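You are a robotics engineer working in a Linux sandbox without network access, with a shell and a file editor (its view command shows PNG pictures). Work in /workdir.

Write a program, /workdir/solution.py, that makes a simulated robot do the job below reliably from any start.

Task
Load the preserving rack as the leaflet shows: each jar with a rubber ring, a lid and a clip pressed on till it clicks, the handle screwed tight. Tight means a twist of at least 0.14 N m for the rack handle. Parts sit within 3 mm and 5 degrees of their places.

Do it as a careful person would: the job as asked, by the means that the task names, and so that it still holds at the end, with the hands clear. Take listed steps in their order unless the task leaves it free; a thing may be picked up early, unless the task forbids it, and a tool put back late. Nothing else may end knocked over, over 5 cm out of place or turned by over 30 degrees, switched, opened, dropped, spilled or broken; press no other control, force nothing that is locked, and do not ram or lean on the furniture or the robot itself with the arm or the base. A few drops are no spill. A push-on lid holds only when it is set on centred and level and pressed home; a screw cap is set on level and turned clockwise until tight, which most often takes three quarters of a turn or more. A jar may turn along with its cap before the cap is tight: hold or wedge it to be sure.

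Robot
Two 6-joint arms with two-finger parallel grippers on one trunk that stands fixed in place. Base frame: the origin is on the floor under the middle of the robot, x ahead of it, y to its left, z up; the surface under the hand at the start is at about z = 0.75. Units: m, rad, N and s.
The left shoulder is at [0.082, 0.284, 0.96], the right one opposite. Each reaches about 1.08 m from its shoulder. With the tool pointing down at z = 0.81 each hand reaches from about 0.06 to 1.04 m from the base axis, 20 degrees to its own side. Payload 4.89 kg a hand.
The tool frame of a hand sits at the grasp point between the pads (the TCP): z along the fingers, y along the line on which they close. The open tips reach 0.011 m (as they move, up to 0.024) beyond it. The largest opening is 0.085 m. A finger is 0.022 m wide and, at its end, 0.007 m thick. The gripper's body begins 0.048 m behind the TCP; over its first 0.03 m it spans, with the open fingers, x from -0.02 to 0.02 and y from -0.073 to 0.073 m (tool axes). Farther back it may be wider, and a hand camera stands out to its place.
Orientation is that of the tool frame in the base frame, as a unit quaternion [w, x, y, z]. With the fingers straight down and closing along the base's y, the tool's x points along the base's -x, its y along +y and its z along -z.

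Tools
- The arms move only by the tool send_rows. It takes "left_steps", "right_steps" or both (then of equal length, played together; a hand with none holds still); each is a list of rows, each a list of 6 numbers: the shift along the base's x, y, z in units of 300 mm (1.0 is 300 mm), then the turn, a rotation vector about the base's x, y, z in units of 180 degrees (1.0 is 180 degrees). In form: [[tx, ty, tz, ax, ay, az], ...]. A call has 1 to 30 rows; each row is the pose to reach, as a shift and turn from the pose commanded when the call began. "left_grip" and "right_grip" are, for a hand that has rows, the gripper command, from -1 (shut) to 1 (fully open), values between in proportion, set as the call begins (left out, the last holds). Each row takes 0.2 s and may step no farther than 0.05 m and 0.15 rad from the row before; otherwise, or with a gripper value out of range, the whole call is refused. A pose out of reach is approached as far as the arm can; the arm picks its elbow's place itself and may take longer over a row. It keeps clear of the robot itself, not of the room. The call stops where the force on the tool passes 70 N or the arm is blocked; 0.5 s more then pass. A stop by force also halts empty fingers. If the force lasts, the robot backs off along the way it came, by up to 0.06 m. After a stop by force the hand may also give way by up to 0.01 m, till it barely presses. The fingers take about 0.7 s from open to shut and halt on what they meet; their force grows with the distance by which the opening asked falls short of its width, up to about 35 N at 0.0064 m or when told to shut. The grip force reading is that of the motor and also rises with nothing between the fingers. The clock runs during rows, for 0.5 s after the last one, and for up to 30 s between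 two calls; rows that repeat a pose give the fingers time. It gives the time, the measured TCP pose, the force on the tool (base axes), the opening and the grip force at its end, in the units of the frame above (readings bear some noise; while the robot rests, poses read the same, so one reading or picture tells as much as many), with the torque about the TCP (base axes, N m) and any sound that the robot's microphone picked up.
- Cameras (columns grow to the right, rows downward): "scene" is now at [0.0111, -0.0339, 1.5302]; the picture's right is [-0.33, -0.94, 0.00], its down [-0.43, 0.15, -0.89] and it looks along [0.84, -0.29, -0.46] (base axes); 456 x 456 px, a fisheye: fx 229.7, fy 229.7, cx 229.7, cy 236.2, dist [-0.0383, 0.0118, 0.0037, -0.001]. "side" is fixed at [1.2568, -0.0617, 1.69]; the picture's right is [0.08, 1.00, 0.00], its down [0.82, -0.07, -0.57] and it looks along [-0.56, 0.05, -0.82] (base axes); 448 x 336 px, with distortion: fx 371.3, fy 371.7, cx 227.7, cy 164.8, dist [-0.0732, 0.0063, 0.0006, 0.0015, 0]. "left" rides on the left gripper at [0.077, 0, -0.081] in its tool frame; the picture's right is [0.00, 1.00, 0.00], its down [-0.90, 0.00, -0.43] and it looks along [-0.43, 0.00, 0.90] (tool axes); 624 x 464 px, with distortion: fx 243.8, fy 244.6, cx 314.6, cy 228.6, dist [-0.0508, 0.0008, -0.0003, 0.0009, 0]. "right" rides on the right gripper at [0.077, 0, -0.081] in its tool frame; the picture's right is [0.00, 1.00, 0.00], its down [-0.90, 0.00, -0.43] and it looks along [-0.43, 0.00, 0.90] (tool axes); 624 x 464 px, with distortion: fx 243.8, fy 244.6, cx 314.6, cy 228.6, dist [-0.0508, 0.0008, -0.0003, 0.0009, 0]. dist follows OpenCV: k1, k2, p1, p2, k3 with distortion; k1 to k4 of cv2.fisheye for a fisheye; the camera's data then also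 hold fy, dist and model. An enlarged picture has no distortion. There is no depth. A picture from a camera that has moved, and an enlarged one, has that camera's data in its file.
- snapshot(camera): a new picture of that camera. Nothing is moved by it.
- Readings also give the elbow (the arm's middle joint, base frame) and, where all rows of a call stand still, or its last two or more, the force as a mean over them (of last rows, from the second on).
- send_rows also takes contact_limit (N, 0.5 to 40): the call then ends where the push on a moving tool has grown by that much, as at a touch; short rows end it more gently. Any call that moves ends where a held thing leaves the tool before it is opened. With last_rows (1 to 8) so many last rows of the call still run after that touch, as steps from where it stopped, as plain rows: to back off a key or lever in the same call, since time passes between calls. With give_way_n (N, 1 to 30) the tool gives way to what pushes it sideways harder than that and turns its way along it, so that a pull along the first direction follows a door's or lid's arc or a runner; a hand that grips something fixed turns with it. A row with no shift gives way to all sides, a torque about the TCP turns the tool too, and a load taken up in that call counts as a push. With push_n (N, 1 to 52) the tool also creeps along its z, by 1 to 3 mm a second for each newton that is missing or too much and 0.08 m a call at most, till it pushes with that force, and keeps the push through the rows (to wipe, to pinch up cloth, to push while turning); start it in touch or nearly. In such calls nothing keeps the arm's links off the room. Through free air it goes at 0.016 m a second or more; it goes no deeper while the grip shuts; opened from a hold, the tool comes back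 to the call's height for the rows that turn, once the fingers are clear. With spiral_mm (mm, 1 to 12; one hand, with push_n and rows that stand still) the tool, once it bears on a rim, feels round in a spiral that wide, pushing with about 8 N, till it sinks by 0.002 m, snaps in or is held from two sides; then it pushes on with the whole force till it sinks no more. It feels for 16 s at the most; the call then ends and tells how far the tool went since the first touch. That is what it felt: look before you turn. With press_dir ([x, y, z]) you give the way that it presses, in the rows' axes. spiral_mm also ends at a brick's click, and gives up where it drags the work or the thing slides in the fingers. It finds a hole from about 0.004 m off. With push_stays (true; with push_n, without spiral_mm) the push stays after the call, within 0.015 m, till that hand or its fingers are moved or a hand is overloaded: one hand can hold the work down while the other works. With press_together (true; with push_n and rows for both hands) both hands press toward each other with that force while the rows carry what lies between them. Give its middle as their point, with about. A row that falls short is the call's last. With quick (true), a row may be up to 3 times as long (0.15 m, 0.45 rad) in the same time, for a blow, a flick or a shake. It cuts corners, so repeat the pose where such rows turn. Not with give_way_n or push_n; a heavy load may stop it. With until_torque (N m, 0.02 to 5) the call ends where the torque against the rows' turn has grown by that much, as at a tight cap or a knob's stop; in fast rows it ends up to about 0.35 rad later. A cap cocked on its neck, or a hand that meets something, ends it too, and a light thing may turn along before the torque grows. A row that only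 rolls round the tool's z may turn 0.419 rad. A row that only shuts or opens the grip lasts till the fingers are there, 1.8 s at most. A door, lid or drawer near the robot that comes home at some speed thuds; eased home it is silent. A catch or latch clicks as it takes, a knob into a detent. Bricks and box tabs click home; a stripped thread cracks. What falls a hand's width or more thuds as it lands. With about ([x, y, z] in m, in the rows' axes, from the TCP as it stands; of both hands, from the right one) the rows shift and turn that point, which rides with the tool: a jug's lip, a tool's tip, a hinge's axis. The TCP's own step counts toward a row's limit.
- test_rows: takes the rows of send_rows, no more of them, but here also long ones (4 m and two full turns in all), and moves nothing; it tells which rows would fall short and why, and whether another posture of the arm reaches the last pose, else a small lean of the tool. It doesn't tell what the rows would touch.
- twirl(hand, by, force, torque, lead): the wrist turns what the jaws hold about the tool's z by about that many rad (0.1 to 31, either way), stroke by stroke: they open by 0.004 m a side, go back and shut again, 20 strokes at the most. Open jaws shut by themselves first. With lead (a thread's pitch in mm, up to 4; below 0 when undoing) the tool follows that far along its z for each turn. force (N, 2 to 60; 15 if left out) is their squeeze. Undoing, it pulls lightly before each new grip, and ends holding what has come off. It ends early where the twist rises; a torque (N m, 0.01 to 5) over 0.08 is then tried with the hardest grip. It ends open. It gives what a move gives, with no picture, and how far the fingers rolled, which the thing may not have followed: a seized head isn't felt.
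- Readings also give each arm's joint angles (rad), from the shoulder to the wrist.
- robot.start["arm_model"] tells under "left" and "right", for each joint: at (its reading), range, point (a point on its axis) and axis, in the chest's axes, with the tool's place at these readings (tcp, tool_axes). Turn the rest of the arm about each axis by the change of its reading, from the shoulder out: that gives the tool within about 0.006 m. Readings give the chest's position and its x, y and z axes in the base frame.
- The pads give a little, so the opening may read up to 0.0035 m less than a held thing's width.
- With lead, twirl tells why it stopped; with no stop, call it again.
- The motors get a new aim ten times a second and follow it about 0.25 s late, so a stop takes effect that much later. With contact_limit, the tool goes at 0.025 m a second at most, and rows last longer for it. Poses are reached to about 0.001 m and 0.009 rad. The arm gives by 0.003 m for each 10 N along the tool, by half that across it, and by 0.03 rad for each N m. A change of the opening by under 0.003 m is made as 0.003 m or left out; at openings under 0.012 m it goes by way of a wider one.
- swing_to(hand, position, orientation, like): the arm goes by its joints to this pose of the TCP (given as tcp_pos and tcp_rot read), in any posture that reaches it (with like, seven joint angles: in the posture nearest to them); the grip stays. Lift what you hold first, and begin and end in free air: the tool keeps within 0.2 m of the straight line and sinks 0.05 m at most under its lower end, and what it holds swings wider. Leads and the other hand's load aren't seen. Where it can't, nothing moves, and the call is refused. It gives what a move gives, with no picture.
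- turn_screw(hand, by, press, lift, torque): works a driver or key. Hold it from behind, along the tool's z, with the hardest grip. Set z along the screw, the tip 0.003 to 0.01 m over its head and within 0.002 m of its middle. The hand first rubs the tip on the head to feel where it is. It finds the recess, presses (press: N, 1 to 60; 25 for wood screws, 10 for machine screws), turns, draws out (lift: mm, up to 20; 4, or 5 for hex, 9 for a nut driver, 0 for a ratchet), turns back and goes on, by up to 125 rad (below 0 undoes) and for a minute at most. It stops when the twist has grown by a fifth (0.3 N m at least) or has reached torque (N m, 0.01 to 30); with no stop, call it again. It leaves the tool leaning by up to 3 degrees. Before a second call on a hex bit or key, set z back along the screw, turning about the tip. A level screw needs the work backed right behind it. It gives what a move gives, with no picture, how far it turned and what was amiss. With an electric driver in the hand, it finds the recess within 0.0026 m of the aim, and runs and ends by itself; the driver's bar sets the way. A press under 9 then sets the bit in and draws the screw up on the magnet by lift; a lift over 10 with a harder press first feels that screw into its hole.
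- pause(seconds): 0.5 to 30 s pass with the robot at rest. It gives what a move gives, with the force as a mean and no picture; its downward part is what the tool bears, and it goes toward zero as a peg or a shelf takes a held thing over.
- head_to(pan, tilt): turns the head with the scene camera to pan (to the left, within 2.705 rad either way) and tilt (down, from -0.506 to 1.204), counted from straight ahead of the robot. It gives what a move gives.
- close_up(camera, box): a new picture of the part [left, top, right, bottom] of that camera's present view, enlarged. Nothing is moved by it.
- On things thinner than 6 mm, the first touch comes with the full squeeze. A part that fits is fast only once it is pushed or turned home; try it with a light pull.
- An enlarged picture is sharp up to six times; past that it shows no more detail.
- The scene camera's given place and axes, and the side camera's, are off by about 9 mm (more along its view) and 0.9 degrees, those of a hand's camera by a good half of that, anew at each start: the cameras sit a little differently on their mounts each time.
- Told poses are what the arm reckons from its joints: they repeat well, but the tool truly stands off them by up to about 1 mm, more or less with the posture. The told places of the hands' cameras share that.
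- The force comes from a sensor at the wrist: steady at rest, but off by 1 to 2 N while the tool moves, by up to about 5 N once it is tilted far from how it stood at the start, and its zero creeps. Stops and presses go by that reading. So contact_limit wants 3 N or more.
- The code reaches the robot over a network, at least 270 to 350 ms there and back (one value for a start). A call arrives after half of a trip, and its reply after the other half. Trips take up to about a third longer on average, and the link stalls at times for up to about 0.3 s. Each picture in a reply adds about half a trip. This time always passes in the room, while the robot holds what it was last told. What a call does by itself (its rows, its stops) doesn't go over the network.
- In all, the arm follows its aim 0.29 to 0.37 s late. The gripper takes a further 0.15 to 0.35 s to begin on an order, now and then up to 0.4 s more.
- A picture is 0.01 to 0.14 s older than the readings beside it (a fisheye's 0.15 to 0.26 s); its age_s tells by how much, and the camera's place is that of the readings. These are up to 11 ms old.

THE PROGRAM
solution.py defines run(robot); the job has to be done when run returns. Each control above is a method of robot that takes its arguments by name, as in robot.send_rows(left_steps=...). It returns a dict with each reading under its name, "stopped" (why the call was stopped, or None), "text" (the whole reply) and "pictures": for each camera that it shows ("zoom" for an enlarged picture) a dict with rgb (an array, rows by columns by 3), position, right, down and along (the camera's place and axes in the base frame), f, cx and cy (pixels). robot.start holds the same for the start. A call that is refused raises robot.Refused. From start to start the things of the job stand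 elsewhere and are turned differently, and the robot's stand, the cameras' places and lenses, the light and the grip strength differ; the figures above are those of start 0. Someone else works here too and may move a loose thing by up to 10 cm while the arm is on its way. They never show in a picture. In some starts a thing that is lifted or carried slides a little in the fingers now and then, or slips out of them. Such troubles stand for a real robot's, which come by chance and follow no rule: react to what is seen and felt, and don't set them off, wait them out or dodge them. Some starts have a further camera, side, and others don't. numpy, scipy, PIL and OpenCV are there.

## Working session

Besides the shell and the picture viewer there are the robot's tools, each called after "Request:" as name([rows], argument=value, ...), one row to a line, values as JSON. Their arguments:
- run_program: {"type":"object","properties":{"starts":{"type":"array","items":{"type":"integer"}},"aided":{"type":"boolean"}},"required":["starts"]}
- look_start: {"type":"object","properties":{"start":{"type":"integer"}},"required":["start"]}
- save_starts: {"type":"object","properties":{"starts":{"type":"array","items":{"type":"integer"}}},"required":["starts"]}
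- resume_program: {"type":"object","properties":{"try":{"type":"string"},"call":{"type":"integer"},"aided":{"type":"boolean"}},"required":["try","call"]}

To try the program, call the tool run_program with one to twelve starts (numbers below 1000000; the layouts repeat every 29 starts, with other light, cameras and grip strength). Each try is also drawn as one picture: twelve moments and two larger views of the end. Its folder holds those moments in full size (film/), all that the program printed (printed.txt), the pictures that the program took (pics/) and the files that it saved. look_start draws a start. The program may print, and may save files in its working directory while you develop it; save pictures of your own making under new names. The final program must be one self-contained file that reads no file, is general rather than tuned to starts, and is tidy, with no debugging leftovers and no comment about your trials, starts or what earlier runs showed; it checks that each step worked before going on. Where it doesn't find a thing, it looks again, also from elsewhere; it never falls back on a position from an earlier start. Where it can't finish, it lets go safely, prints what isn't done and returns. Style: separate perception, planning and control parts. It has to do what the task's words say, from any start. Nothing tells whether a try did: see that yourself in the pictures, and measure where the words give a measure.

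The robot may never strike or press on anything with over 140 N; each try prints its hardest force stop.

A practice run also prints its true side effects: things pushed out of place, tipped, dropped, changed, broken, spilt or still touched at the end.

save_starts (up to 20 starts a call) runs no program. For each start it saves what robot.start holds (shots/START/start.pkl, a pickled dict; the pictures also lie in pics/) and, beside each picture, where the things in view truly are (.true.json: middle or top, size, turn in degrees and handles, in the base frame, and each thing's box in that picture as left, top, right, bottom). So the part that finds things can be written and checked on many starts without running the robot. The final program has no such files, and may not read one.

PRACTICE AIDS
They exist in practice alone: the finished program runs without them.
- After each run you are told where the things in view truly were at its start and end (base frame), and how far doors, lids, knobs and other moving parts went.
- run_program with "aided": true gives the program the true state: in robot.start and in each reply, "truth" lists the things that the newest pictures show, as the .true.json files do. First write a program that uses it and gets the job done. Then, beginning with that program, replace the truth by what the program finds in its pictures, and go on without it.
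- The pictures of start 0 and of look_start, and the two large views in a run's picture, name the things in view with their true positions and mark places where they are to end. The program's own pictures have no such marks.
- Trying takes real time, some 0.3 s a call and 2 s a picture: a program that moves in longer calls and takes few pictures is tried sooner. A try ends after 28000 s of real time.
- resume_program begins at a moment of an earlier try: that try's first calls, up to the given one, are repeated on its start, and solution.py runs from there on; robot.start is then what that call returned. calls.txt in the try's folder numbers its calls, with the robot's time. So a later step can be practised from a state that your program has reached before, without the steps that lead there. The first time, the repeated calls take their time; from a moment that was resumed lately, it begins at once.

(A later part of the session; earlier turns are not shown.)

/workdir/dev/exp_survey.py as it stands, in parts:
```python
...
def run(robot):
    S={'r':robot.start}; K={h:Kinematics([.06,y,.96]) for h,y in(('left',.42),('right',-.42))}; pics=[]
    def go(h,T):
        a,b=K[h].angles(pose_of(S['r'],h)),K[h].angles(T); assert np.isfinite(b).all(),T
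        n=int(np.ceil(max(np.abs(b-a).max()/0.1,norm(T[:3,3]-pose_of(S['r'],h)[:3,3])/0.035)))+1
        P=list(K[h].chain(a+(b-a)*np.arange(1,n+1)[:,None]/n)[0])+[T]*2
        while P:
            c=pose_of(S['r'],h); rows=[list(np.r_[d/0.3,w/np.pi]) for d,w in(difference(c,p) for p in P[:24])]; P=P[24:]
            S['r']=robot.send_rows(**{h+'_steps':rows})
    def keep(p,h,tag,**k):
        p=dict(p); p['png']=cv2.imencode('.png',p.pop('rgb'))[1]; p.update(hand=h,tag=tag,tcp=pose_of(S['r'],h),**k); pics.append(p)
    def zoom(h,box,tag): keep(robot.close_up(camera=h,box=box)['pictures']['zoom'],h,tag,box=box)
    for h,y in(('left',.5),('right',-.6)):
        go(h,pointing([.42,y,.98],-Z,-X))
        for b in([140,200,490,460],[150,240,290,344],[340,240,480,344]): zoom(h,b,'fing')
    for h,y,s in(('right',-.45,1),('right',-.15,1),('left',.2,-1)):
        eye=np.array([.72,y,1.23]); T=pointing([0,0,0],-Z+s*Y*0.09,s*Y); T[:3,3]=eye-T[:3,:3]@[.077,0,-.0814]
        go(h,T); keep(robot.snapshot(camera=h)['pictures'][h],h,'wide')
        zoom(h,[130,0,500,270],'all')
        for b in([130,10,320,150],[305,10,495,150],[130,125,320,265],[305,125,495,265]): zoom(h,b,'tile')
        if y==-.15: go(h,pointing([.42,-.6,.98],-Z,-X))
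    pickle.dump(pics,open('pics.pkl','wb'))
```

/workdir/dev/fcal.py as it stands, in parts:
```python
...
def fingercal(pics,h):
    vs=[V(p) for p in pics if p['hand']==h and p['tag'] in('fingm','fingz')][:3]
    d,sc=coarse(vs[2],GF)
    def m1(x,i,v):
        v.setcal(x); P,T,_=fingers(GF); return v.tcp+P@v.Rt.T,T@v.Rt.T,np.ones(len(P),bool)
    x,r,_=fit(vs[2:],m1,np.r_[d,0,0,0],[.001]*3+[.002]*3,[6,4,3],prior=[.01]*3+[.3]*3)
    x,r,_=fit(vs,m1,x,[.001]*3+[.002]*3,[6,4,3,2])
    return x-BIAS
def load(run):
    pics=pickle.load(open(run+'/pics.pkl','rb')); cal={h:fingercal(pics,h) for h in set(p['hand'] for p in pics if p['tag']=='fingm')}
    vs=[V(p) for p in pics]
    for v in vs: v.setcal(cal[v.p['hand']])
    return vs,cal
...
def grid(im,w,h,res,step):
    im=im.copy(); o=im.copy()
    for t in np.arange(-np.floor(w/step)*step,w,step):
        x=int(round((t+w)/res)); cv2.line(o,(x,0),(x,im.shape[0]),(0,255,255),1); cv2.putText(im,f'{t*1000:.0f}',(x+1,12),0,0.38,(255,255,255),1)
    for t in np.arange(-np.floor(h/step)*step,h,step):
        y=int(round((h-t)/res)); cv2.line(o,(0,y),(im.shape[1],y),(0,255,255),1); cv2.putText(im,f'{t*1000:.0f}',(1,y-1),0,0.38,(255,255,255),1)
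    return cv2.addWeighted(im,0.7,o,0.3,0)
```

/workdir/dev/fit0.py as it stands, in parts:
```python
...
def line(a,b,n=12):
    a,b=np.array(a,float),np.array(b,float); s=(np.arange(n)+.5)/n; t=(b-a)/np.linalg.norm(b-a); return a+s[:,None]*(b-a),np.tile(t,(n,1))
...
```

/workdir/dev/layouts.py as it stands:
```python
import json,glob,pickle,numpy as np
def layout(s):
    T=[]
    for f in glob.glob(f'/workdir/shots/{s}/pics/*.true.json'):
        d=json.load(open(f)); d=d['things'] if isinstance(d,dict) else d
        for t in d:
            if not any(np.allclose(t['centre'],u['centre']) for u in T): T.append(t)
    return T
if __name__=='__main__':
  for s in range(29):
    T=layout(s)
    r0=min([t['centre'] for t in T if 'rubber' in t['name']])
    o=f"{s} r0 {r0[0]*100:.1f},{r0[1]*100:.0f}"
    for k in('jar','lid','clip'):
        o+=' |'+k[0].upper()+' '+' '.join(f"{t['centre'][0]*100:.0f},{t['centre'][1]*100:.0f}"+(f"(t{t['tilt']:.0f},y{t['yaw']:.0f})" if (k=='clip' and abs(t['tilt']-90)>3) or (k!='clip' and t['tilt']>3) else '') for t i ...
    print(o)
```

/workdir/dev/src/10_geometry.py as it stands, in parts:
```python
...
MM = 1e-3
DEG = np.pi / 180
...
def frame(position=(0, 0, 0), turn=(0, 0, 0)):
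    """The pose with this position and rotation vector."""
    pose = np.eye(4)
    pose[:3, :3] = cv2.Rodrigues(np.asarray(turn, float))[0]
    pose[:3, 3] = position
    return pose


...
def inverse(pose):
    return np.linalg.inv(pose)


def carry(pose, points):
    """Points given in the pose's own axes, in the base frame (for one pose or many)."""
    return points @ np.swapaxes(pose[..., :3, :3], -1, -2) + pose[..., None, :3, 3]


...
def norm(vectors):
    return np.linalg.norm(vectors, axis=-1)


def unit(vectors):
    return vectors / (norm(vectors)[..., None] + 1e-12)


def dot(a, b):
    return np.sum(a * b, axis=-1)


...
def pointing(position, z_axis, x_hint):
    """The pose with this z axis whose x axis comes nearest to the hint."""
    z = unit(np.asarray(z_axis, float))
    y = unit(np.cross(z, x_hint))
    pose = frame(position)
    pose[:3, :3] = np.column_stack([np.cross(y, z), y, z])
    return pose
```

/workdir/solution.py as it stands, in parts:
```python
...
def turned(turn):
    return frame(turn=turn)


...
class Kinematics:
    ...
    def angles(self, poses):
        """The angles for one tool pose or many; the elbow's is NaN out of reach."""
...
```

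Request:
run_program(starts=[1,2,4,5,9,11,20,23])

```text
start 1: the program ran to its end; ended at 43 s after 32 calls; force stops 0; side effects: none; picture: runs/010_start1/film.png
truly, at the start (base frame, m): plum jar middle [0.566, 0.205, 0.776], turned 90.0 degrees; rubber ring middle [0.675, -0.25, 0.77], turned -90.0 degrees; glass lid middle [0.669, -0.388, 0.768], turned 47.0 degrees; plum jar middle [0.755, 0.085, 0.804], turned -90.0 degrees; rubber ring middle [0.755, -0.25, 0.77], turned -90.0 degrees; glass lid middle [0.855, -0.405, 0.768], turned 90.0 degrees; plum jar middle [0.835, 0.085, 0.804], turned -90.0 degrees; rubber ring middle [0.835, -0.25, 0.77], turned -90.0 degrees; glass lid middle [0.835, -0.335, 0.768], turned -90.0 degrees; plum jar middle [0.915, 0.085, 0.804], turned -90.0 degrees; rubber ring middle [0.915, -0.25, 0.77], turned -90.0 degrees; glass lid middle [0.925, -0.394, 0.768], turned -97.0 degrees; spring clip middle [0.617, -0.007, 0.764], turned -143.0 degrees; spring clip middle [0.85, 0.221, 0.769], turned -154.0 degrees; spring clip middle [0.939, 0.145, 0.769], turned 14.0 degrees; spring clip middle [0.932, 0.209, 0.769], turned 78.0 degrees
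truly, at the end (base frame, m): plum jar middle [0.566, 0.205, 0.776], turned 90.0 degrees; rubber ring middle [0.675, -0.25, 0.77], turned -90.0 degrees; glass lid middle [0.669, -0.388, 0.768], turned 47.0 degrees; plum jar middle [0.755, 0.085, 0.804], turned -90.0 degrees; rubber ring middle [0.755, -0.25, 0.77], turned -90.0 degrees; glass lid middle [0.855, -0.405, 0.768], turned 90.0 degrees; plum jar middle [0.835, 0.085, 0.804], turned -90.0 degrees; rubber ring middle [0.835, -0.25, 0.77], turned -90.0 degrees; glass lid middle [0.835, -0.335, 0.768], turned -90.0 degrees; plum jar middle [0.915, 0.085, 0.804], turned -90.0 degrees; rubber ring middle [0.915, -0.25, 0.77], turned -90.0 degrees; glass lid middle [0.925, -0.394, 0.768], turned -97.0 degrees; spring clip middle [0.617, -0.007, 0.764], turned -143.0 degrees; spring clip middle [0.85, 0.221, 0.769], turned -154.0 degrees; spring clip middle [0.939, 0.145, 0.769], turned 14.0 degrees; spring clip middle [0.932, 0.209, 0.769], turned 78.0 degrees

start 2: the program ran to its end; ended at 43 s after 32 calls; force stops 0; side effects: none; picture: runs/010_start2/film.png
truly, at the start (base frame, m): plum jar middle [0.674, -0.215, 0.804], turned -178.0 degrees; rubber ring middle [0.675, -0.3, 0.77], turned -90.0 degrees; glass lid middle [0.536, -0.154, 0.756], turned -9.0 degrees; plum jar middle [0.753, 0.085, 0.804], turned 18.0 degrees; rubber ring middle [0.755, -0.3, 0.77], turned -90.0 degrees; glass lid middle [0.755, -0.385, 0.768], turned -90.0 degrees; plum jar middle [0.835, 0.035, 0.804], turned -90.0 degrees; rubber ring middle [0.835, -0.3, 0.77], turned -90.0 degrees; glass lid middle [0.794, -0.465, 0.768], turned 102.0 degrees; plum jar middle [0.915, 0.035, 0.804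], turned -90.0 degrees; rubber ring middle [0.915, -0.3, 0.77], turned -90.0 degrees; glass lid middle [0.95, -0.414, 0.768], turned 173.0 degrees; spring clip middle [0.616, -0.019, 0.765], turned 74.0 degrees; spring clip middle [0.883, 0.215, 0.767], turned 160.0 degrees; spring clip middle [0.797, 0.209, 0.767], turned 106.0 degrees; spring clip middle [0.921, 0.117, 0.769], turned -33.0 degrees
truly, at the end (base frame, m): plum jar middle [0.674, -0.215, 0.804], turned -178.0 degrees; rubber ring middle [0.675, -0.3, 0.77], turned -90.0 degrees; glass lid middle [0.536, -0.154, 0.756], turned -9.0 degrees; plum jar middle [0.753, 0.085, 0.804], turned 18.0 degrees; rubber ring middle [0.755, -0.3, 0.77], turned -90.0 degrees; glass lid middle [0.755, -0.385, 0.768], turned -90.0 degrees; plum jar middle [0.835, 0.035, 0.804], turned -90.0 degrees; rubber ring middle [0.835, -0.3, 0.77], turned -90.0 degrees; glass lid middle [0.794, -0.465, 0.768], turned 102.0 degrees; plum jar middle [0.915, 0.035, 0.804], turned -90.0 degrees; rubber ring middle [0.915, -0.3, 0.77], turned -90.0 degrees; glass lid middle [0.95, -0.414, 0.768], turned 173.0 degrees; spring clip middle [0.616, -0.019, 0.765], turned 74.0 degrees; spring clip middle [0.883, 0.215, 0.767], turned 160.0 degrees; spring clip middle [0.797, 0.209, 0.767], turned 106.0 degrees; spring clip middle [0.921, 0.117, 0.769], turned -33.0 degrees

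start 4: the program ran to its end; ended at 42 s after 32 calls; force stops 0; side effects: none; picture: runs/010_start4/film.png
truly, at the start (base frame, m): plum jar middle [0.616, 0.051, 0.777], turned -90.0 degrees; rubber ring middle [0.725, -0.25, 0.77], turned -90.0 degrees; glass lid middle [0.737, -0.168, 0.768], turned 75.0 degrees; plum jar middle [0.805, 0.085, 0.804], turned -90.0 degrees; rubber ring middle [0.805, -0.25, 0.77], turned -90.0 degrees; glass lid middle [0.805, -0.335, 0.768], turned -90.0 degrees; plum jar middle [0.892, 0.108, 0.804], turned 96.0 degrees; rubber ring middle [0.885, -0.25, 0.77], turned -90.0 degrees; glass lid middle [0.853, -0.426, 0.767], turned 25.0 degrees; plum jar middle [0.965, 0.085, 0.804], turned -90.0 degrees; rubber ring middle [0.965, -0.25, 0.77], turned -90.0 degrees; glass lid middle [1.005, -0.353, 0.768], turned 115.0 degrees; spring clip middle [0.686, 0.239, 0.769], turned 167.0 degrees; spring clip middle [0.865, 0.262, 0.766], turned 147.0 degrees; spring clip middle [0.885, 0.165, 0.782], turned 0.0 degrees; spring clip middle [0.946, 0.213, 0.769], turned 57.0 degrees
truly, at the end (base frame, m): plum jar middle [0.616, 0.051, 0.777], turned -90.0 degrees; rubber ring middle [0.725, -0.25, 0.77], turned -90.0 degrees; glass lid middle [0.737, -0.168, 0.768], turned 75.0 degrees; plum jar middle [0.805, 0.085, 0.804], turned -90.0 degrees; rubber ring middle [0.805, -0.25, 0.77], turned -90.0 degrees; glass lid middle [0.805, -0.335, 0.768], turned -90.0 degrees; plum jar middle [0.892, 0.108, 0.804], turned 96.0 degrees; rubber ring middle [0.885, -0.25, 0.77], turned -90.0 degrees; glass lid middle [0.853, -0.426, 0.767], turned 25.0 degrees; plum jar middle [0.965, 0.085, 0.804],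 turned -90.0 degrees; rubber ring middle [0.965, -0.25, 0.77], turned -90.0 degrees; glass lid middle [1.005, -0.353, 0.768], turned 115.0 degrees; spring clip middle [0.686, 0.239, 0.769], turned 167.0 degrees; spring clip middle [0.865, 0.262, 0.766], turned 147.0 degrees; spring clip middle [0.885, 0.165, 0.782], turned 0.0 degrees; spring clip middle [0.946, 0.213, 0.769], turned 57.0 degrees

start 5: the program ran to its end; ended at 44 s after 32 calls; force stops 0; side effects: none; picture: runs/010_start5/film.png
truly, at the start (base frame, m): plum jar middle [0.648, -0.002, 0.792], turned -21.0 degrees; rubber ring middle [0.725, -0.2, 0.77], turned -90.0 degrees; glass lid middle [0.636, -0.169, 0.756], turned 122.0 degrees; plum jar middle [0.805, 0.135, 0.804], turned -90.0 degrees; rubber ring middle [0.805, -0.2, 0.77], turned -90.0 degrees; glass lid middle [0.942, -0.374, 0.767], turned 151.0 degrees; plum jar middle [0.885, 0.135, 0.804], turned -90.0 degrees; rubber ring middle [0.885, -0.2, 0.77], turned -90.0 degrees; glass lid middle [0.794, -0.384, 0.764], turned -142.0 degrees; plum jar middle [0.978, 0.164, 0.804], turned 79.0 degrees; rubber ring middle [0.965, -0.2, 0.77], turned -90.0 degrees; glass lid middle [0.841, -0.277, 0.768], turned -113.0 degrees; spring clip middle [0.748, 0.301, 0.769], turned 104.0 degrees; spring clip middle [0.805, 0.215, 0.782], turned 0.0 degrees; spring clip middle [0.846, 0.279, 0.769], turned -111.0 degrees; spring clip middle [0.938, 0.29, 0.769], turned -113.0 degrees
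truly, at the end (base frame, m): plum jar middle [0.648, -0.002, 0.792], turned -21.0 degrees; rubber ring middle [0.725, -0.2, 0.77], turned -90.0 degrees; glass lid middle [0.636, -0.169, 0.756], turned 122.0 degrees; plum jar middle [0.805, 0.135, 0.804], turned -90.0 degrees; rubber ring middle [0.805, -0.2, 0.77], turned -90.0 degrees; glass lid middle [0.942, -0.374, 0.767], turned 151.0 degrees; plum jar middle [0.885, 0.135, 0.804], turned -90.0 degrees; rubber ring middle [0.885, -0.2, 0.77], turned -90.0 degrees; glass lid middle [0.794, -0.384, 0.764], turned -142.0 degrees; plum jar middle [0.978, 0.164, 0.804], turned 79.0 degrees; rubber ring middle [0.965, -0.2, 0.77], turned -90.0 degrees; glass lid middle [0.841, -0.277, 0.768], turned -113.0 degrees; spring clip middle [0.748, 0.301, 0.769], turned 104.0 degrees; spring clip middle [0.805, 0.215, 0.782], turned 0.0 degrees; spring clip middle [0.846, 0.279, 0.769], turned -111.0 degrees; spring clip middle [0.938, 0.29, 0.769], turned -113.0 degrees

start 9: the program ran to its end; ended at 44 s after 32 calls; force stops 0; side effects: none; picture: runs/010_start9/film.png
truly, at the start (base frame, m): plum jar middle [0.546, -0.238, 0.777], turned 81.0 degrees; rubber ring middle [0.675, -0.35, 0.77], turned -90.0 degrees; glass lid middle [0.726, -0.524, 0.767], turned 111.0 degrees; plum jar middle [0.755, -0.015, 0.804], turned -90.0 degrees; rubber ring middle [0.755, -0.35, 0.77], turned -90.0 degrees; glass lid middle [0.755, -0.435, 0.768], turned -90.0 degrees; plum jar middle [0.835, -0.015, 0.804], turned -90.0 degrees; rubber ring middle [0.835, -0.35, 0.77], turned -90.0 degrees; glass lid middle [0.832, -0.513, 0.768], turned -94.0 degrees; plum jar middle [0.935, -0.006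, 0.804], turned 20.0 degrees; rubber ring middle [0.915, -0.35, 0.77], turned -90.0 degrees; glass lid middle [0.926, -0.533, 0.765], turned 180.0 degrees; spring clip middle [0.646, -0.085, 0.769], turned 161.0 degrees; spring clip middle [0.864, 0.133, 0.769], turned 175.0 degrees; spring clip middle [0.957, 0.123, 0.769], turned -133.0 degrees; spring clip middle [0.758, 0.156, 0.769], turned 171.0 degrees
truly, at the end (base frame, m): plum jar middle [0.546, -0.238, 0.777], turned 81.0 degrees; rubber ring middle [0.675, -0.35, 0.77], turned -90.0 degrees; glass lid middle [0.726, -0.524, 0.767], turned 111.0 degrees; plum jar middle [0.755, -0.015, 0.804], turned -90.0 degrees; rubber ring middle [0.755, -0.35, 0.77], turned -90.0 degrees; glass lid middle [0.755, -0.435, 0.768], turned -90.0 degrees; plum jar middle [0.835, -0.015, 0.804], turned -90.0 degrees; rubber ring middle [0.835, -0.35, 0.77], turned -90.0 degrees; glass lid middle [0.832, -0.513, 0.768], turned -94.0 degrees; plum jar middle [0.935, -0.006, 0.804], turned 20.0 degrees; rubber ring middle [0.915, -0.35, 0.77], turned -90.0 degrees; glass lid middle [0.926, -0.533, 0.765], turned 180.0 degrees; spring clip middle [0.646, -0.085, 0.769], turned 161.0 degrees; spring clip middle [0.864, 0.133, 0.769], turned 175.0 degrees; spring clip middle [0.957, 0.123, 0.769], turned -133.0 degrees; spring clip middle [0.758, 0.156, 0.769], turned 171.0 degrees

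start 11: the program ran to its end; ended at 42 s after 32 calls; force stops 0; side effects: none; picture: runs/010_start11/film.png
truly, at the start (base frame, m): plum jar middle [0.627, -0.125, 0.792], turned -170.0 degrees; rubber ring middle [0.725, -0.25, 0.77], turned -90.0 degrees; glass lid middle [0.682, -0.332, 0.768], turned -128.0 degrees; plum jar middle [0.805, 0.085, 0.804], turned -90.0 degrees; rubber ring middle [0.805, -0.25, 0.77], turned -90.0 degrees; glass lid middle [0.927, -0.429, 0.766], turned -86.0 degrees; plum jar middle [0.885, 0.085, 0.804], turned -90.0 degrees; rubber ring middle [0.885, -0.25, 0.77], turned -90.0 degrees; glass lid middle [0.79, -0.429, 0.765], turned -49.0 degrees; plum jar middle [0.964, 0.132, 0.804], turned 75.0 degrees; rubber ring middle [0.965, -0.25, 0.77], turned -90.0 degrees; glass lid middle [0.944, -0.348, 0.768], turned -55.0 degrees; spring clip middle [0.671, -0.037, 0.765], turned -89.0 degrees; spring clip middle [0.862, 0.192, 0.769], turned 105.0 degrees; spring clip middle [1.015, 0.251, 0.768], turned 6.0 degrees; spring clip middle [0.797, 0.201, 0.769], turned -131.0 degrees
truly, at the end (base frame, m): plum jar middle [0.627, -0.125, 0.792], turned -170.0 degrees; rubber ring middle [0.725, -0.25, 0.77], turned -90.0 degrees; glass lid middle [0.682, -0.332, 0.768], turned -128.0 degrees; plum jar middle [0.805, 0.085, 0.804], turned -90.0 degrees; rubber ring middle [0.805, -0.25, 0.77], turned -90.0 degrees; glass lid middle [0.927, -0.429, 0.766], turned -86.0 degrees; plum jar middle [0.885, 0.085, 0.804], turned -90.0 degrees; rubber ring middle [0.885, -0.25, 0.77], turned -90.0 degrees; glass lid middle [0.79, -0.429, 0.765], turned -49.0 degrees; plum jar middle [0.964,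 0.132, 0.804], turned 75.0 degrees; rubber ring middle [0.965, -0.25, 0.77], turned -90.0 degrees; glass lid middle [0.944, -0.348, 0.768], turned -55.0 degrees; spring clip middle [0.671, -0.037, 0.765], turned -89.0 degrees; spring clip middle [0.862, 0.192, 0.769], turned 105.0 degrees; spring clip middle [1.015, 0.251, 0.768], turned 6.0 degrees; spring clip middle [0.797, 0.201, 0.769], turned -131.0 degrees

start 20: the program ran to its end; ended at 44 s after 32 calls; force stops 0; side effects: none; picture: runs/010_start20/film.png
truly, at the start (base frame, m): plum jar middle [0.731, 0.132, 0.804], turned 66.0 degrees; rubber ring middle [0.725, -0.35, 0.77], turned -90.0 degrees; glass lid middle [0.704, -0.527, 0.766], turned 59.0 degrees; plum jar middle [0.803, 0.009, 0.804], turned -62.0 degrees; rubber ring middle [0.805, -0.35, 0.77], turned -90.0 degrees; glass lid middle [0.805, -0.435, 0.768], turned -90.0 degrees; plum jar middle [0.892, 0.032, 0.804], turned -172.0 degrees; rubber ring middle [0.885, -0.35, 0.77], turned -90.0 degrees; glass lid middle [0.795, -0.532, 0.765], turned 14.0 degrees; plum jar middle [0.965, -0.015, 0.804], turned -90.0 degrees; rubber ring middle [0.965, -0.35, 0.77], turned -90.0 degrees; glass lid middle [0.896, -0.524, 0.767], turned 55.0 degrees; spring clip middle [0.66, -0.139, 0.763], turned -105.0 degrees; spring clip middle [0.974, 0.062, 0.769], turned 165.0 degrees; spring clip middle [0.966, 0.14, 0.769], turned -32.0 degrees; spring clip middle [0.815, 0.109, 0.769], turned -26.0 degrees
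truly, at the end (base frame, m): plum jar middle [0.731, 0.132, 0.804], turned 66.0 degrees; rubber ring middle [0.725, -0.35, 0.77], turned -90.0 degrees; glass lid middle [0.704, -0.527, 0.766], turned 59.0 degrees; plum jar middle [0.803, 0.009, 0.804], turned -62.0 degrees; rubber ring middle [0.805, -0.35, 0.77], turned -90.0 degrees; glass lid middle [0.805, -0.435, 0.768], turned -90.0 degrees; plum jar middle [0.892, 0.032, 0.804], turned -172.0 degrees; rubber ring middle [0.885, -0.35, 0.77], turned -90.0 degrees; glass lid middle [0.795, -0.532, 0.765], turned 14.0 degrees; plum jar middle [0.965, -0.015, 0.804], turned -90.0 degrees; rubber ring middle [0.965, -0.35, 0.77], turned -90.0 degrees; glass lid middle [0.896, -0.524, 0.767], turned 55.0 degrees; spring clip middle [0.66, -0.139, 0.763], turned -105.0 degrees; spring clip middle [0.974, 0.062, 0.769], turned 165.0 degrees; spring clip middle [0.966, 0.14, 0.769], turned -32.0 degrees; spring clip middle [0.815, 0.109, 0.769], turned -26.0 degrees

start 23: the program ran to its end; ended at 45 s after 32 calls; force stops 0; side effects: none; picture: runs/010_start23/film.png
truly, at the start (base frame, m): plum jar middle [0.543, 0.216, 0.777], turned -91.0 degrees; rubber ring middle [0.675, -0.2, 0.77], turned -90.0 degrees; glass lid middle [0.605, 0.004, 0.763], turned -54.0 degrees; plum jar middle [0.755, 0.135, 0.804], turned -90.0 degrees; rubber ring middle [0.755, -0.2, 0.77], turned -90.0 degrees; glass lid middle [0.859, -0.377, 0.766], turned 26.0 degrees; plum jar middle [0.835, 0.135, 0.804], turned -90.0 degrees; rubber ring middle [0.835, -0.2, 0.77], turned -90.0 degrees; glass lid middle [0.917, -0.282, 0.768], turned 52.0 degrees; plum jar middle [0.915, 0.135, 0.804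], turned -90.0 degrees; rubber ring middle [0.915, -0.2, 0.77], turned -90.0 degrees; glass lid middle [0.953, -0.371, 0.764], turned 157.0 degrees; spring clip middle [0.613, 0.091, 0.763], turned 89.0 degrees; spring clip middle [0.808, 0.279, 0.769], turned 167.0 degrees; spring clip middle [0.939, 0.262, 0.769], turned -54.0 degrees; spring clip middle [0.915, 0.215, 0.782], turned 0.0 degrees
truly, at the end (base frame, m): plum jar middle [0.543, 0.216, 0.777], turned -91.0 degrees; rubber ring middle [0.675, -0.2, 0.77], turned -90.0 degrees; glass lid middle [0.605, 0.004, 0.763], turned -54.0 degrees; plum jar middle [0.755, 0.135, 0.804], turned -90.0 degrees; rubber ring middle [0.755, -0.2, 0.77], turned -90.0 degrees; glass lid middle [0.859, -0.377, 0.766], turned 26.0 degrees; plum jar middle [0.835, 0.135, 0.804], turned -90.0 degrees; rubber ring middle [0.835, -0.2, 0.77], turned -90.0 degrees; glass lid middle [0.917, -0.282, 0.768], turned 52.0 degrees; plum jar middle [0.915, 0.135, 0.804], turned -90.0 degrees; rubber ring middle [0.915, -0.2, 0.77], turned -90.0 degrees; glass lid middle [0.953, -0.371, 0.764], turned 157.0 degrees; spring clip middle [0.613, 0.091, 0.763], turned 89.0 degrees; spring clip middle [0.808, 0.279, 0.769], turned 167.0 degrees; spring clip middle [0.939, 0.262, 0.769], turned -54.0 degrees; spring clip middle [0.915, 0.215, 0.782], turned 0.0 degrees
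```

```bash
cd /workdir && cat > dev/view.py <<'E'
import sys,pickle,cv2,numpy as np
def loadpics(run):
    P=pickle.load(open(f'/workdir/runs/{run}/pics.pkl','rb'))
    for p in P:
        if 'png' in p: p['rgb']=cv2.imdecode(p['png'],1)
    return P
def sheet(ims,out,cols,sc=1):
    ims=[cv2.resize(i,None,fx=sc,fy=sc,interpolation=cv2.INTER_AREA) for i in ims]
    h=max(i.shape[0] for i in ims); w=max(i.shape[1] for i in ims); W=np.zeros((h*((len(ims)+cols-1)//cols),w*cols,3),np.uint8)
    for k,i in enumerate(ims): W[k//cols*h:k//cols*h+i.shape[0],k%cols*w:k%cols*w+i.shape[1]]=i
    cv2.imwrite('/workdir/dev/'+out,W[...,::-1])
E
python3 - <<'E'
import sys; sys.path.insert(0,'dev')
from view import *
ims=[]
for s in(2,11):
    P=loadpics(f'010_start{s}'); ims+=[p['rgb'] for p in P if p['tag']=='all']
P=loadpics('010_start11'); ims+=[p['rgb'] for p in P if p['tag']=='wide']
sheet(ims,'a.png',3,0.8)
E
```

```text
(no output)
```

View /workdir/dev/a.png

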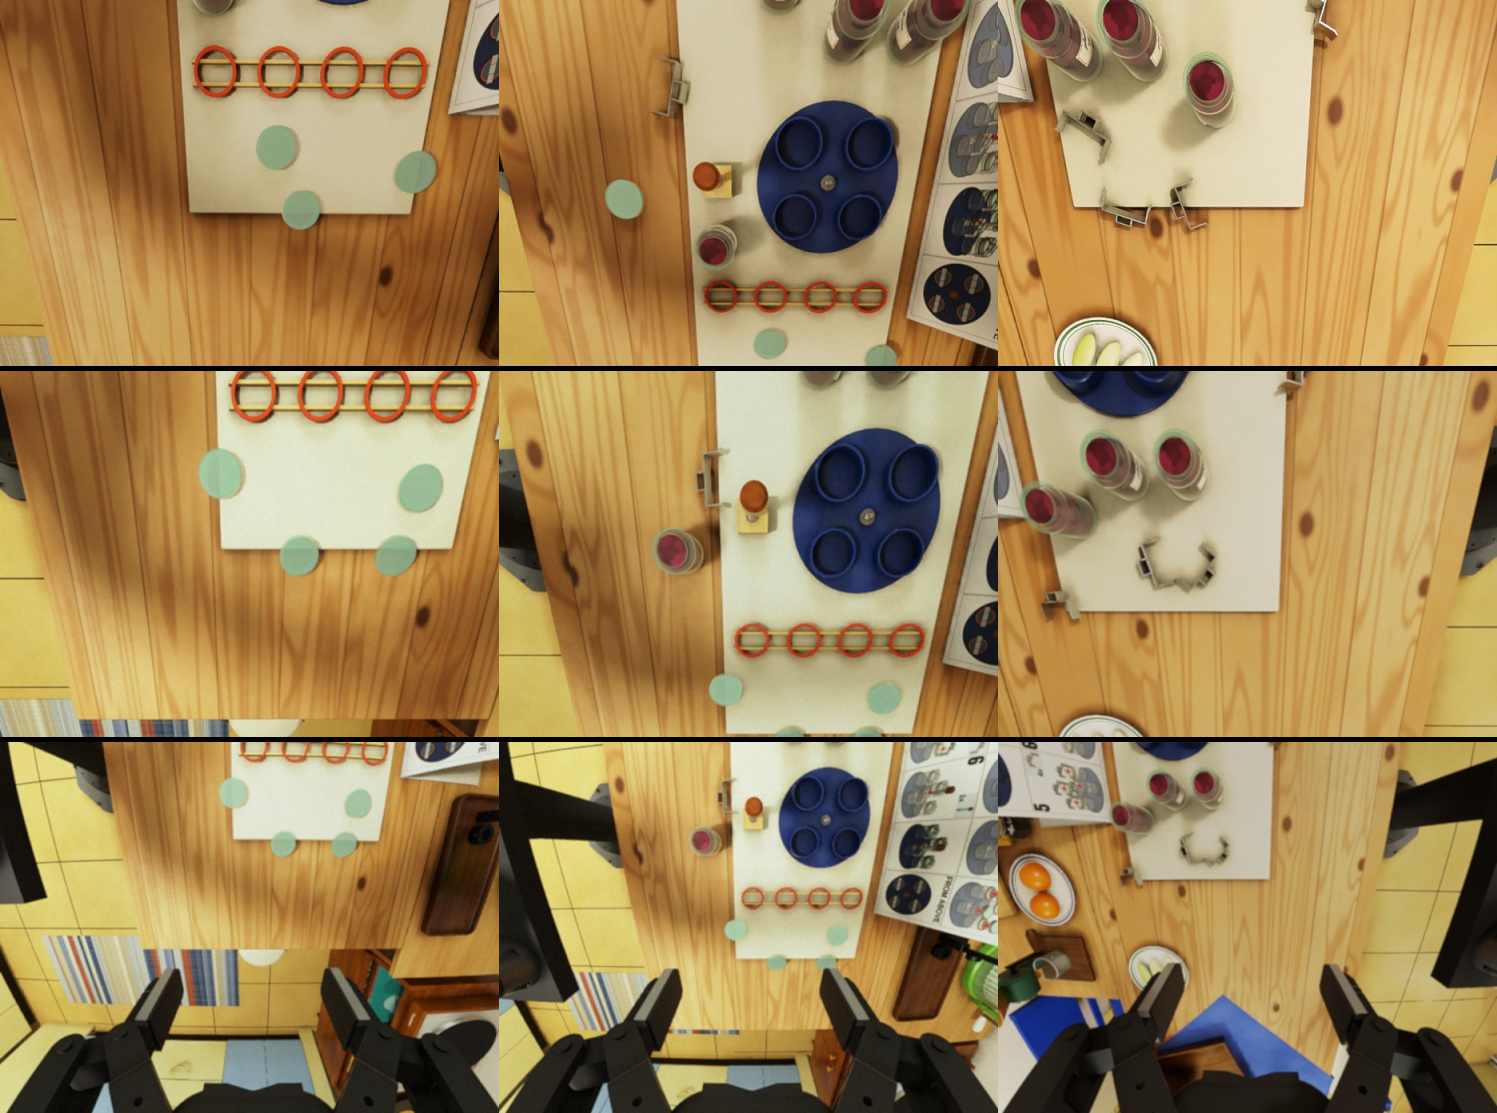

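```bash
cd /workdir && cat > dev/src/20_shapes.py <<'E'


class Solids:
    """A set of boxes and cylinders; a cylinder's axis is its own z."""

    def __init__(self, poses=(), halves=(), round_=()):
        self.poses = np.reshape(poses, (-1, 4, 4))
        self.halves = np.reshape(halves, (-1, 3))
        self.round = np.array(round_, bool)

    def __add__(self, other):
        return Solids(np.r_[self.poses, other.poses], np.r_[self.halves, other.halves],
                      np.r_[self.round, other.round])

    def at(self, pose):
        return Solids(pose @ self.poses, self.halves, self.round)

    def grown(self, margin):
        return Solids(self.poses, self.halves + margin, self.round)

    def _local(self, points):
        return (points - self.poses[:, None, :3, 3]) @ self.poses[:, :3, :3]

    def distance(self, points, most=0.03):
        """Signed distance from each point to the nearest solid, capped at `most`."""
        flat = points.reshape(-1, 3)
        result = np.full(len(flat), most)
        low, high = flat.min(0) - most, flat.max(0) + most
        for pose, half, is_round in zip(self.poses, self.halves, self.round):
            span = np.abs(pose[:3, :3]) @ half
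            if np.any(pose[:3, 3] - span > high) or np.any(pose[:3, 3] + span < low):
                continue
            local = np.abs((flat - pose[:3, 3]) @ pose[:3, :3])
            out = local - half
            if is_round:
                out[:, 0], out[:, 1] = np.hypot(local[:, 0], local[:, 1]) - half[0], -1
            inside = np.minimum(np.maximum(np.maximum(out[:, 0], out[:, 1]), out[:, 2]), 0)
            out = np.maximum(out, 0)
            result = np.minimum(result, np.sqrt(np.einsum("ij,ij->i", out, out)) + inside)
        return result.reshape(points.shape[:-1])

    def hide(self, points, eye):
        """Whether a solid lies between each point and the eye."""
        start = self._local(points)
        way = self._local(eye[None]) - start + 1e-12
        ends = np.stack([-self.halves[:, None] - start, self.halves[:, None] - start]) / way
        enter, leave = ends.min(0).max(-1), ends.max(0).min(-1)
        a, b = dot(way[..., :2], way[..., :2]), dot(way[..., :2], start[..., :2])
        c = dot(start[..., :2], start[..., :2]) - self.halves[:, :1] ** 2
        root = np.sqrt(np.maximum(b * b - a * c, 0))
        enter = np.where(self.round[:, None], np.maximum(enter, (-b - root) / a), enter)
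        leave = np.where(self.round[:, None], np.minimum(leave, (-b + root) / a), leave)
        return np.any(np.minimum(leave, 1) > np.maximum(enter, 0), axis=0)

    def surface(self, step):
        """Points all over the solids' surfaces, about a step apart."""
        result = []
        for pose, half, is_round in zip(self.poses, self.halves, self.round):
            if is_round:
                heights = np.linspace(-half[2], half[2], int(2 * half[2] / step) + 2)
                count = max(8, int(2 * np.pi * half[0] / step))
                points = np.concatenate([circle(half[0], z, count)[:, :3] for z in heights])
            else:
                points = grid(*[np.linspace(-h, h, int(2 * h / step) + 2) for h in half])
                points = points[np.any(np.abs(points) > half - 1e-9, axis=1)]
            result.append(carry(pose, points))
        return np.concatenate(result)


def box(x, y, z):
    """The box between the two limits given for each axis."""
    limits = np.array([x, y, z], float)
    return Solids(frame(limits.mean(1)), np.ptp(limits, axis=1) / 2, [False])


def cylinder(radius, low, high):
    return Solids(frame((0, 0, (low + high) / 2)), (radius, radius, (high - low) / 2), [True])


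def union(solids):
    return sum(solids, Solids())


def circle(radius, height, count=72):
    """Edge samples round the z axis: each row holds a point and the tangent there."""
    turn = np.arange(count) * 2 * np.pi / count
    c, s = np.cos(turn), np.sin(turn)
    return np.column_stack([radius * c, radius * s, height + 0 * c, -s, c, 0 * c])


def segment(start, end, step=1.5 * MM):
    """Edge samples along a straight line."""
    start, end = np.array(start, float), np.array(end, float)
    count = max(1, round(norm(end - start) / step))
    points = start + (np.arange(count)[:, None] + 0.5) / count * (end - start)
    return np.column_stack([points, np.tile(unit(end - start), (count, 1))])


def carry_edges(pose, edges):
    return np.column_stack([carry(pose, edges[:, :3]), edges[:, 3:] @ pose[:3, :3].T])
E
cat > dev/src/30_view.py <<'E'


# ======================================================================================
# Perception
# ======================================================================================
CAMERA_MOUNT = pointing((0.077, 0, -0.0814), (-np.sin(25.5 * DEG), 0, np.cos(25.5 * DEG)), Y)


class View:
    """An enlarged picture of a hand camera, with the camera's corrected pose."""

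    def __init__(self, picture, mount=CAMERA_MOUNT, white=(1, 1, 1), cover=Solids()):
        told = pointing(picture["position"], picture["along"], picture["right"])
        self.tool = told @ inverse(CAMERA_MOUNT)
        self.pose = self.tool @ mount
        self.eye = self.pose[:3, 3]
        self.cover = cover.at(self.tool)
        self.focal, self.centre = picture["f"], np.array([picture["cx"], picture["cy"]])
        rgb = cv2.GaussianBlur(np.asarray(picture["rgb"], np.float32), (0, 0), 0.8)
        self.log = np.log(rgb / np.float32(white) + 12)
        self.size = np.array(rgb.shape[1::-1])

    def project(self, points):
        local = (points - self.eye) @ self.pose[:3, :3]
        return local[..., :2] / np.maximum(local[..., 2:], 0.01) * self.focal + self.centre

    def on_level(self, pixels, height):
        """Where the rays through these pixels meet a level plane."""
        flat = (np.asarray(pixels, float) - self.centre) / self.focal
        rays = np.concatenate([flat, np.ones_like(flat[..., :1])], -1) @ self.pose[:3, :3].T
        return self.eye + rays * (height - self.eye[2]) / np.minimum(rays[..., 2:], -0.05)

    def shows(self, points, border=4):
        pixels = self.project(points)
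        return np.all((pixels > border) & (pixels < self.size - 1 - border), axis=-1)

    def pixel_size(self, point):
        return (point - self.eye) @ self.pose[:3, 2] / self.focal


def sample(image, pixels):
    """The image's values at a 2-d array of pixel positions."""
    return cv2.remap(image, pixels.astype(np.float32), None, cv2.INTER_LINEAR,
                     borderMode=cv2.BORDER_REPLICATE)
E
cat > dev/old.py <<'E'
"views from old runs, with the old finger calibration"
import sys,glob; sys.path.insert(0,'/workdir/dev')
import fcal,view as vw,fit0
def oldviews(run,G):
    pics=vw.loadpics(run)
    for p in pics:
        if p['tag']=='fing' and 'box' in p: p['tag']='fingm' if p['box'][0]==140 else 'fingz'
    cal={}
    for h in('left','right'):
        f=[p for p in pics if p['hand']==h and p['tag']=='fingz'][:2]+[p for p in pics if p['hand']==h and p['tag']=='fingm'][:1]
        if len(f)==3:
            c=fcal.fingercal(f,h); M=G['CAMERA_MOUNT']; cal[h]=G['nudged'](M,c[:3],c[3:])
    out=[]
    for p in pics:
        if 'dist' in p or p['hand'] not in cal: continue
        v=G['View'](p,cal[p['hand']]); v.p=p; out.append(v)
    return out,cal
E
cat > /tmp/t1.py <<'E'
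import sys; sys.path.insert(0,'/workdir/dev')
for f in('10_geometry','20_shapes','30_view'): exec(open(f'/workdir/dev/src/{f}.py').read())
from old import *; from layouts import layout
def rect(v,T,w,res):
    a=np.arange(-w,w,res); P=carry(T,np.stack([*np.meshgrid(a,-a),np.zeros((len(a),)*2)],-1).reshape(-1,3)).reshape(len(a),len(a),3)
    return fcal.grid(cv2.remap(v.p['rgb'],v.project(P).astype(np.float32),None,cv2.INTER_CUBIC),w,w,res,0.01)
ims=[]
for s in(1,4,5,23):
    vs,cal=oldviews(f'010_start{s}',globals())
    for t in layout(s):
        if 'clip' in t['name'] and t['tilt']==90 and t['centre'][2]>.768 and len(ims)<6:
            c=np.array(t['centre'])+[0,0,.007]; v=[v for v in vs if v.p['tag']=='tile' and v.shows(c,70)]
            if v: ims.append(rect(v[0],frame(c,Z*t['yaw']*DEG),.04,.00018))
vw.sheet(ims,'a.png',3)
E
python3 /tmp/t1.py
```

```text
(no output)
```

View /workdir/dev/a.png

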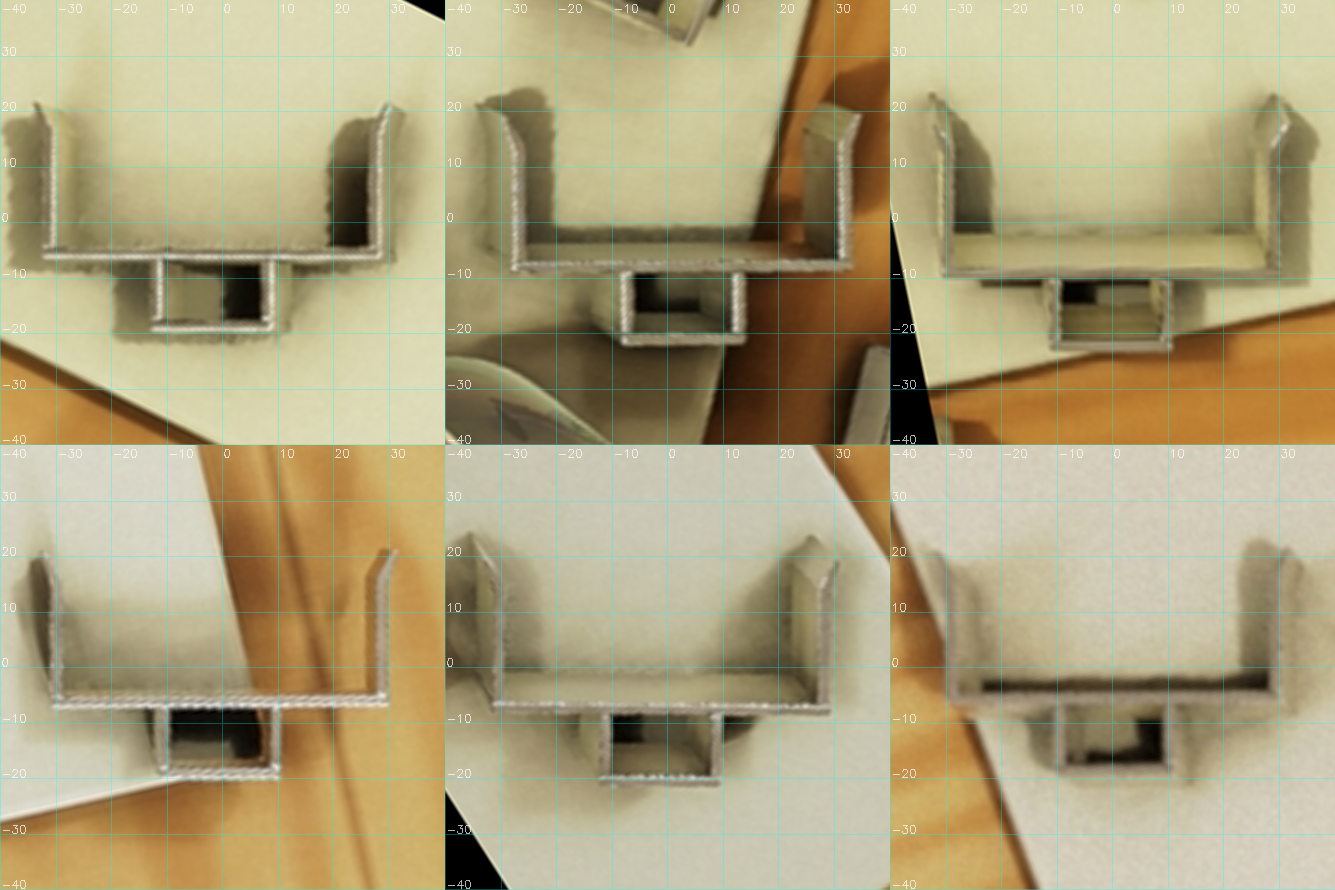

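```bash
cd /workdir && python3 - <<'E'
import sys; sys.path.insert(0,'dev')
from view import *
P=loadpics('008_start26'); Q=loadpics('009_start16')
g=lambda P,t,k=0:[p['rgb'] for p in P if p['tag']==t][k]
ims=[g(P,'jar'),g(P,'jarheld'),g(P,'sidez'),g(P,'lid'),g(P,'lidhover'),g(P,'lidon'),g(Q,'ringheld'),g(Q,'ringhover'),g(Q,'ringon')]
ims+=[[p['rgb'] for p in loadpics('010_start1') if p['tag']=='tile'][9],[p['rgb'] for p in loadpics('010_start9') if p['tag']=='tile'][6],g(P,'handle',1)]
sheet(ims,'a.png',4,0.62)
E
```

```text
(no output)
```

View /workdir/dev/a.png

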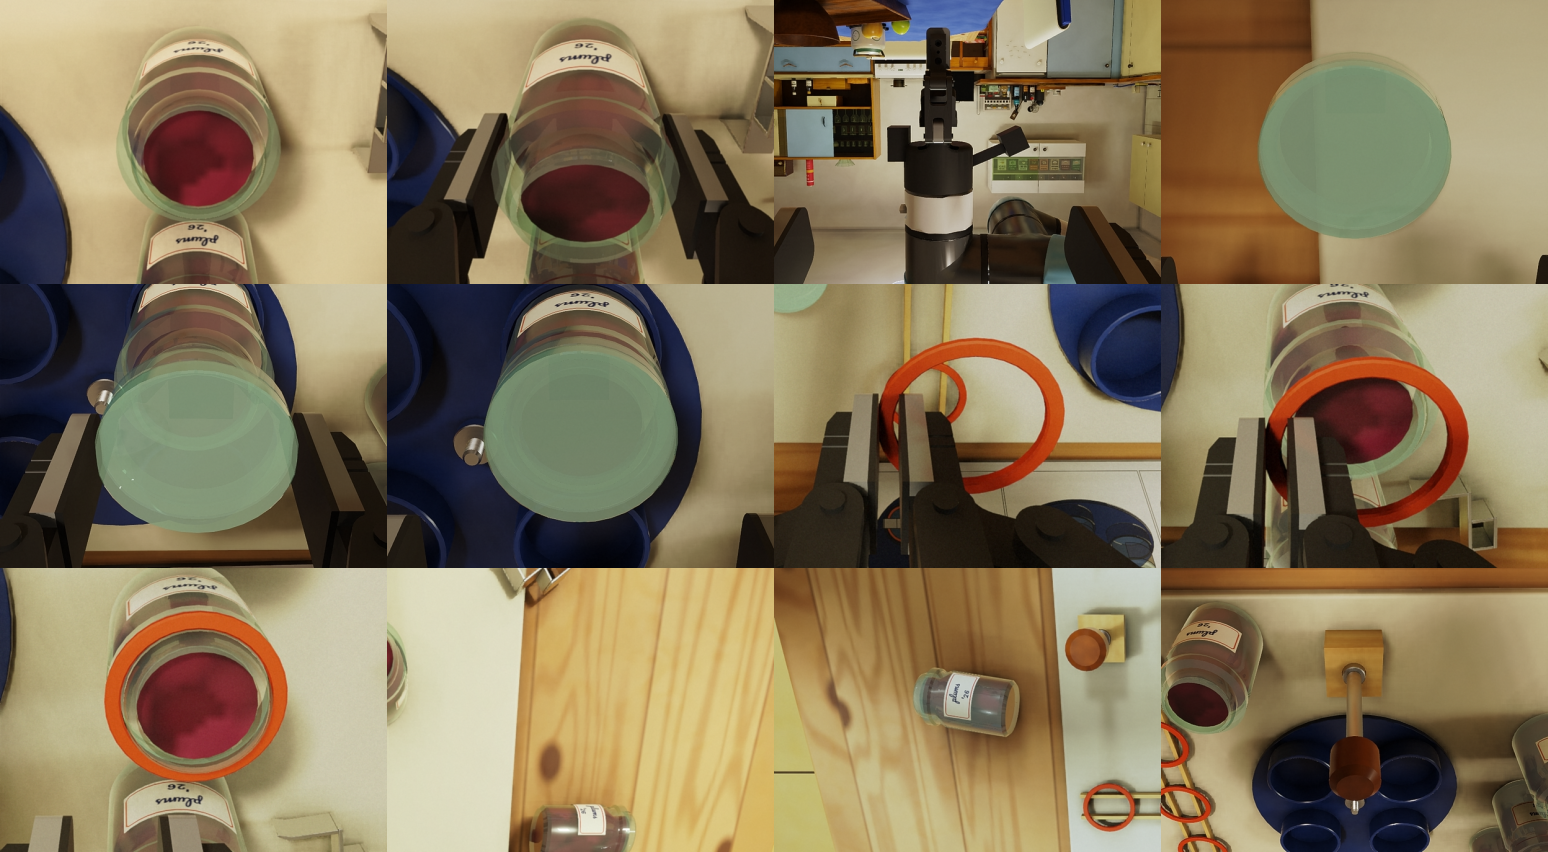

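```bash
cd /workdir && python3 - <<'E'
import sys,pickle; sys.path.insert(0,'dev')
from layouts import layout
L={}
for s in(2,9,11,23,4,18):
    st=pickle.load(open(f'shots/{s}/start.pkl','rb')); L[s]=(st['left_tcp_pos'],[(t['name'].split()[1],t['centre'],t['tilt']) for t in layout(s)])
src=open('dev/exp_survey.py').read()
i=src.index("    for h,y,s in(('right',-.45")
src=src[:i]+f"    L={L}\n"+'''
    things=min(L.values(),key=lambda l:norm(np.array(l[0])-robot.start['left_tcp_pos']))[1]
    r0=np.array(min(c for n,c,t in things if n=='ring')); rack=r0+[.155,.17,.005]
    things=[t for t in things if t[0]!='ring']+[('ring',r0+[.08,0,0],0),('rack',rack,0),('handle',rack+[-.155,0,.09],0)]
    rng=np.random.default_rng(1)
    for h,y in(('left',.5),('right',-.6)):
        for n,c,t in things:
            c=np.array(c)
            if (c[1]>rack[1]+.05)!=(h=='left'): continue
            for k in range(2):
                for pitch in(0,10,20,30,40):
                    out=unit((c-K[h].base)*[1,1,0]); z=out*np.sin(pitch*DEG)-Z*np.cos(pitch*DEG)
                    T=pointing(c-z*max(.1,(0.93+.05*k-c[2])/np.cos(pitch*DEG)),z,-out)@turned(Z*(rng.uniform(-.3,.3)+k*rng.choice([-1.2,1.2])))
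                    if K[h].angles(T)[2]>.35: break
                go(h,T); C=T@CAMERA_MOUNT; p=(c-C[:3,3])@C[:3,:3]; u=p[:2]/p[2]*244+[314.6,228.6]; w=244*{'rack':.115,'jar':.065,'handle':.085}.get(n,.052)/p[2]
                b=np.clip(np.r_[u-[w*1.33,w],u+[w*1.33,w]],0,[624,464,624,464]).astype(int).tolist()
                keep(robot.close_up(camera=h,box=b)['pictures']['zoom'],h,n,box=b,centre=c,tilt=t)
        go(h,pointing([.42,y,.98],-Z,-X))
    pickle.dump(pics,open('pics.pkl','wb'))
'''
open('solution.py','w').write(''.join(open(f'dev/src/{f}.py').read() for f in('10_geometry','20_shapes','30_view','40_kinematics'))+src)
E
```

```text
(no output)
```

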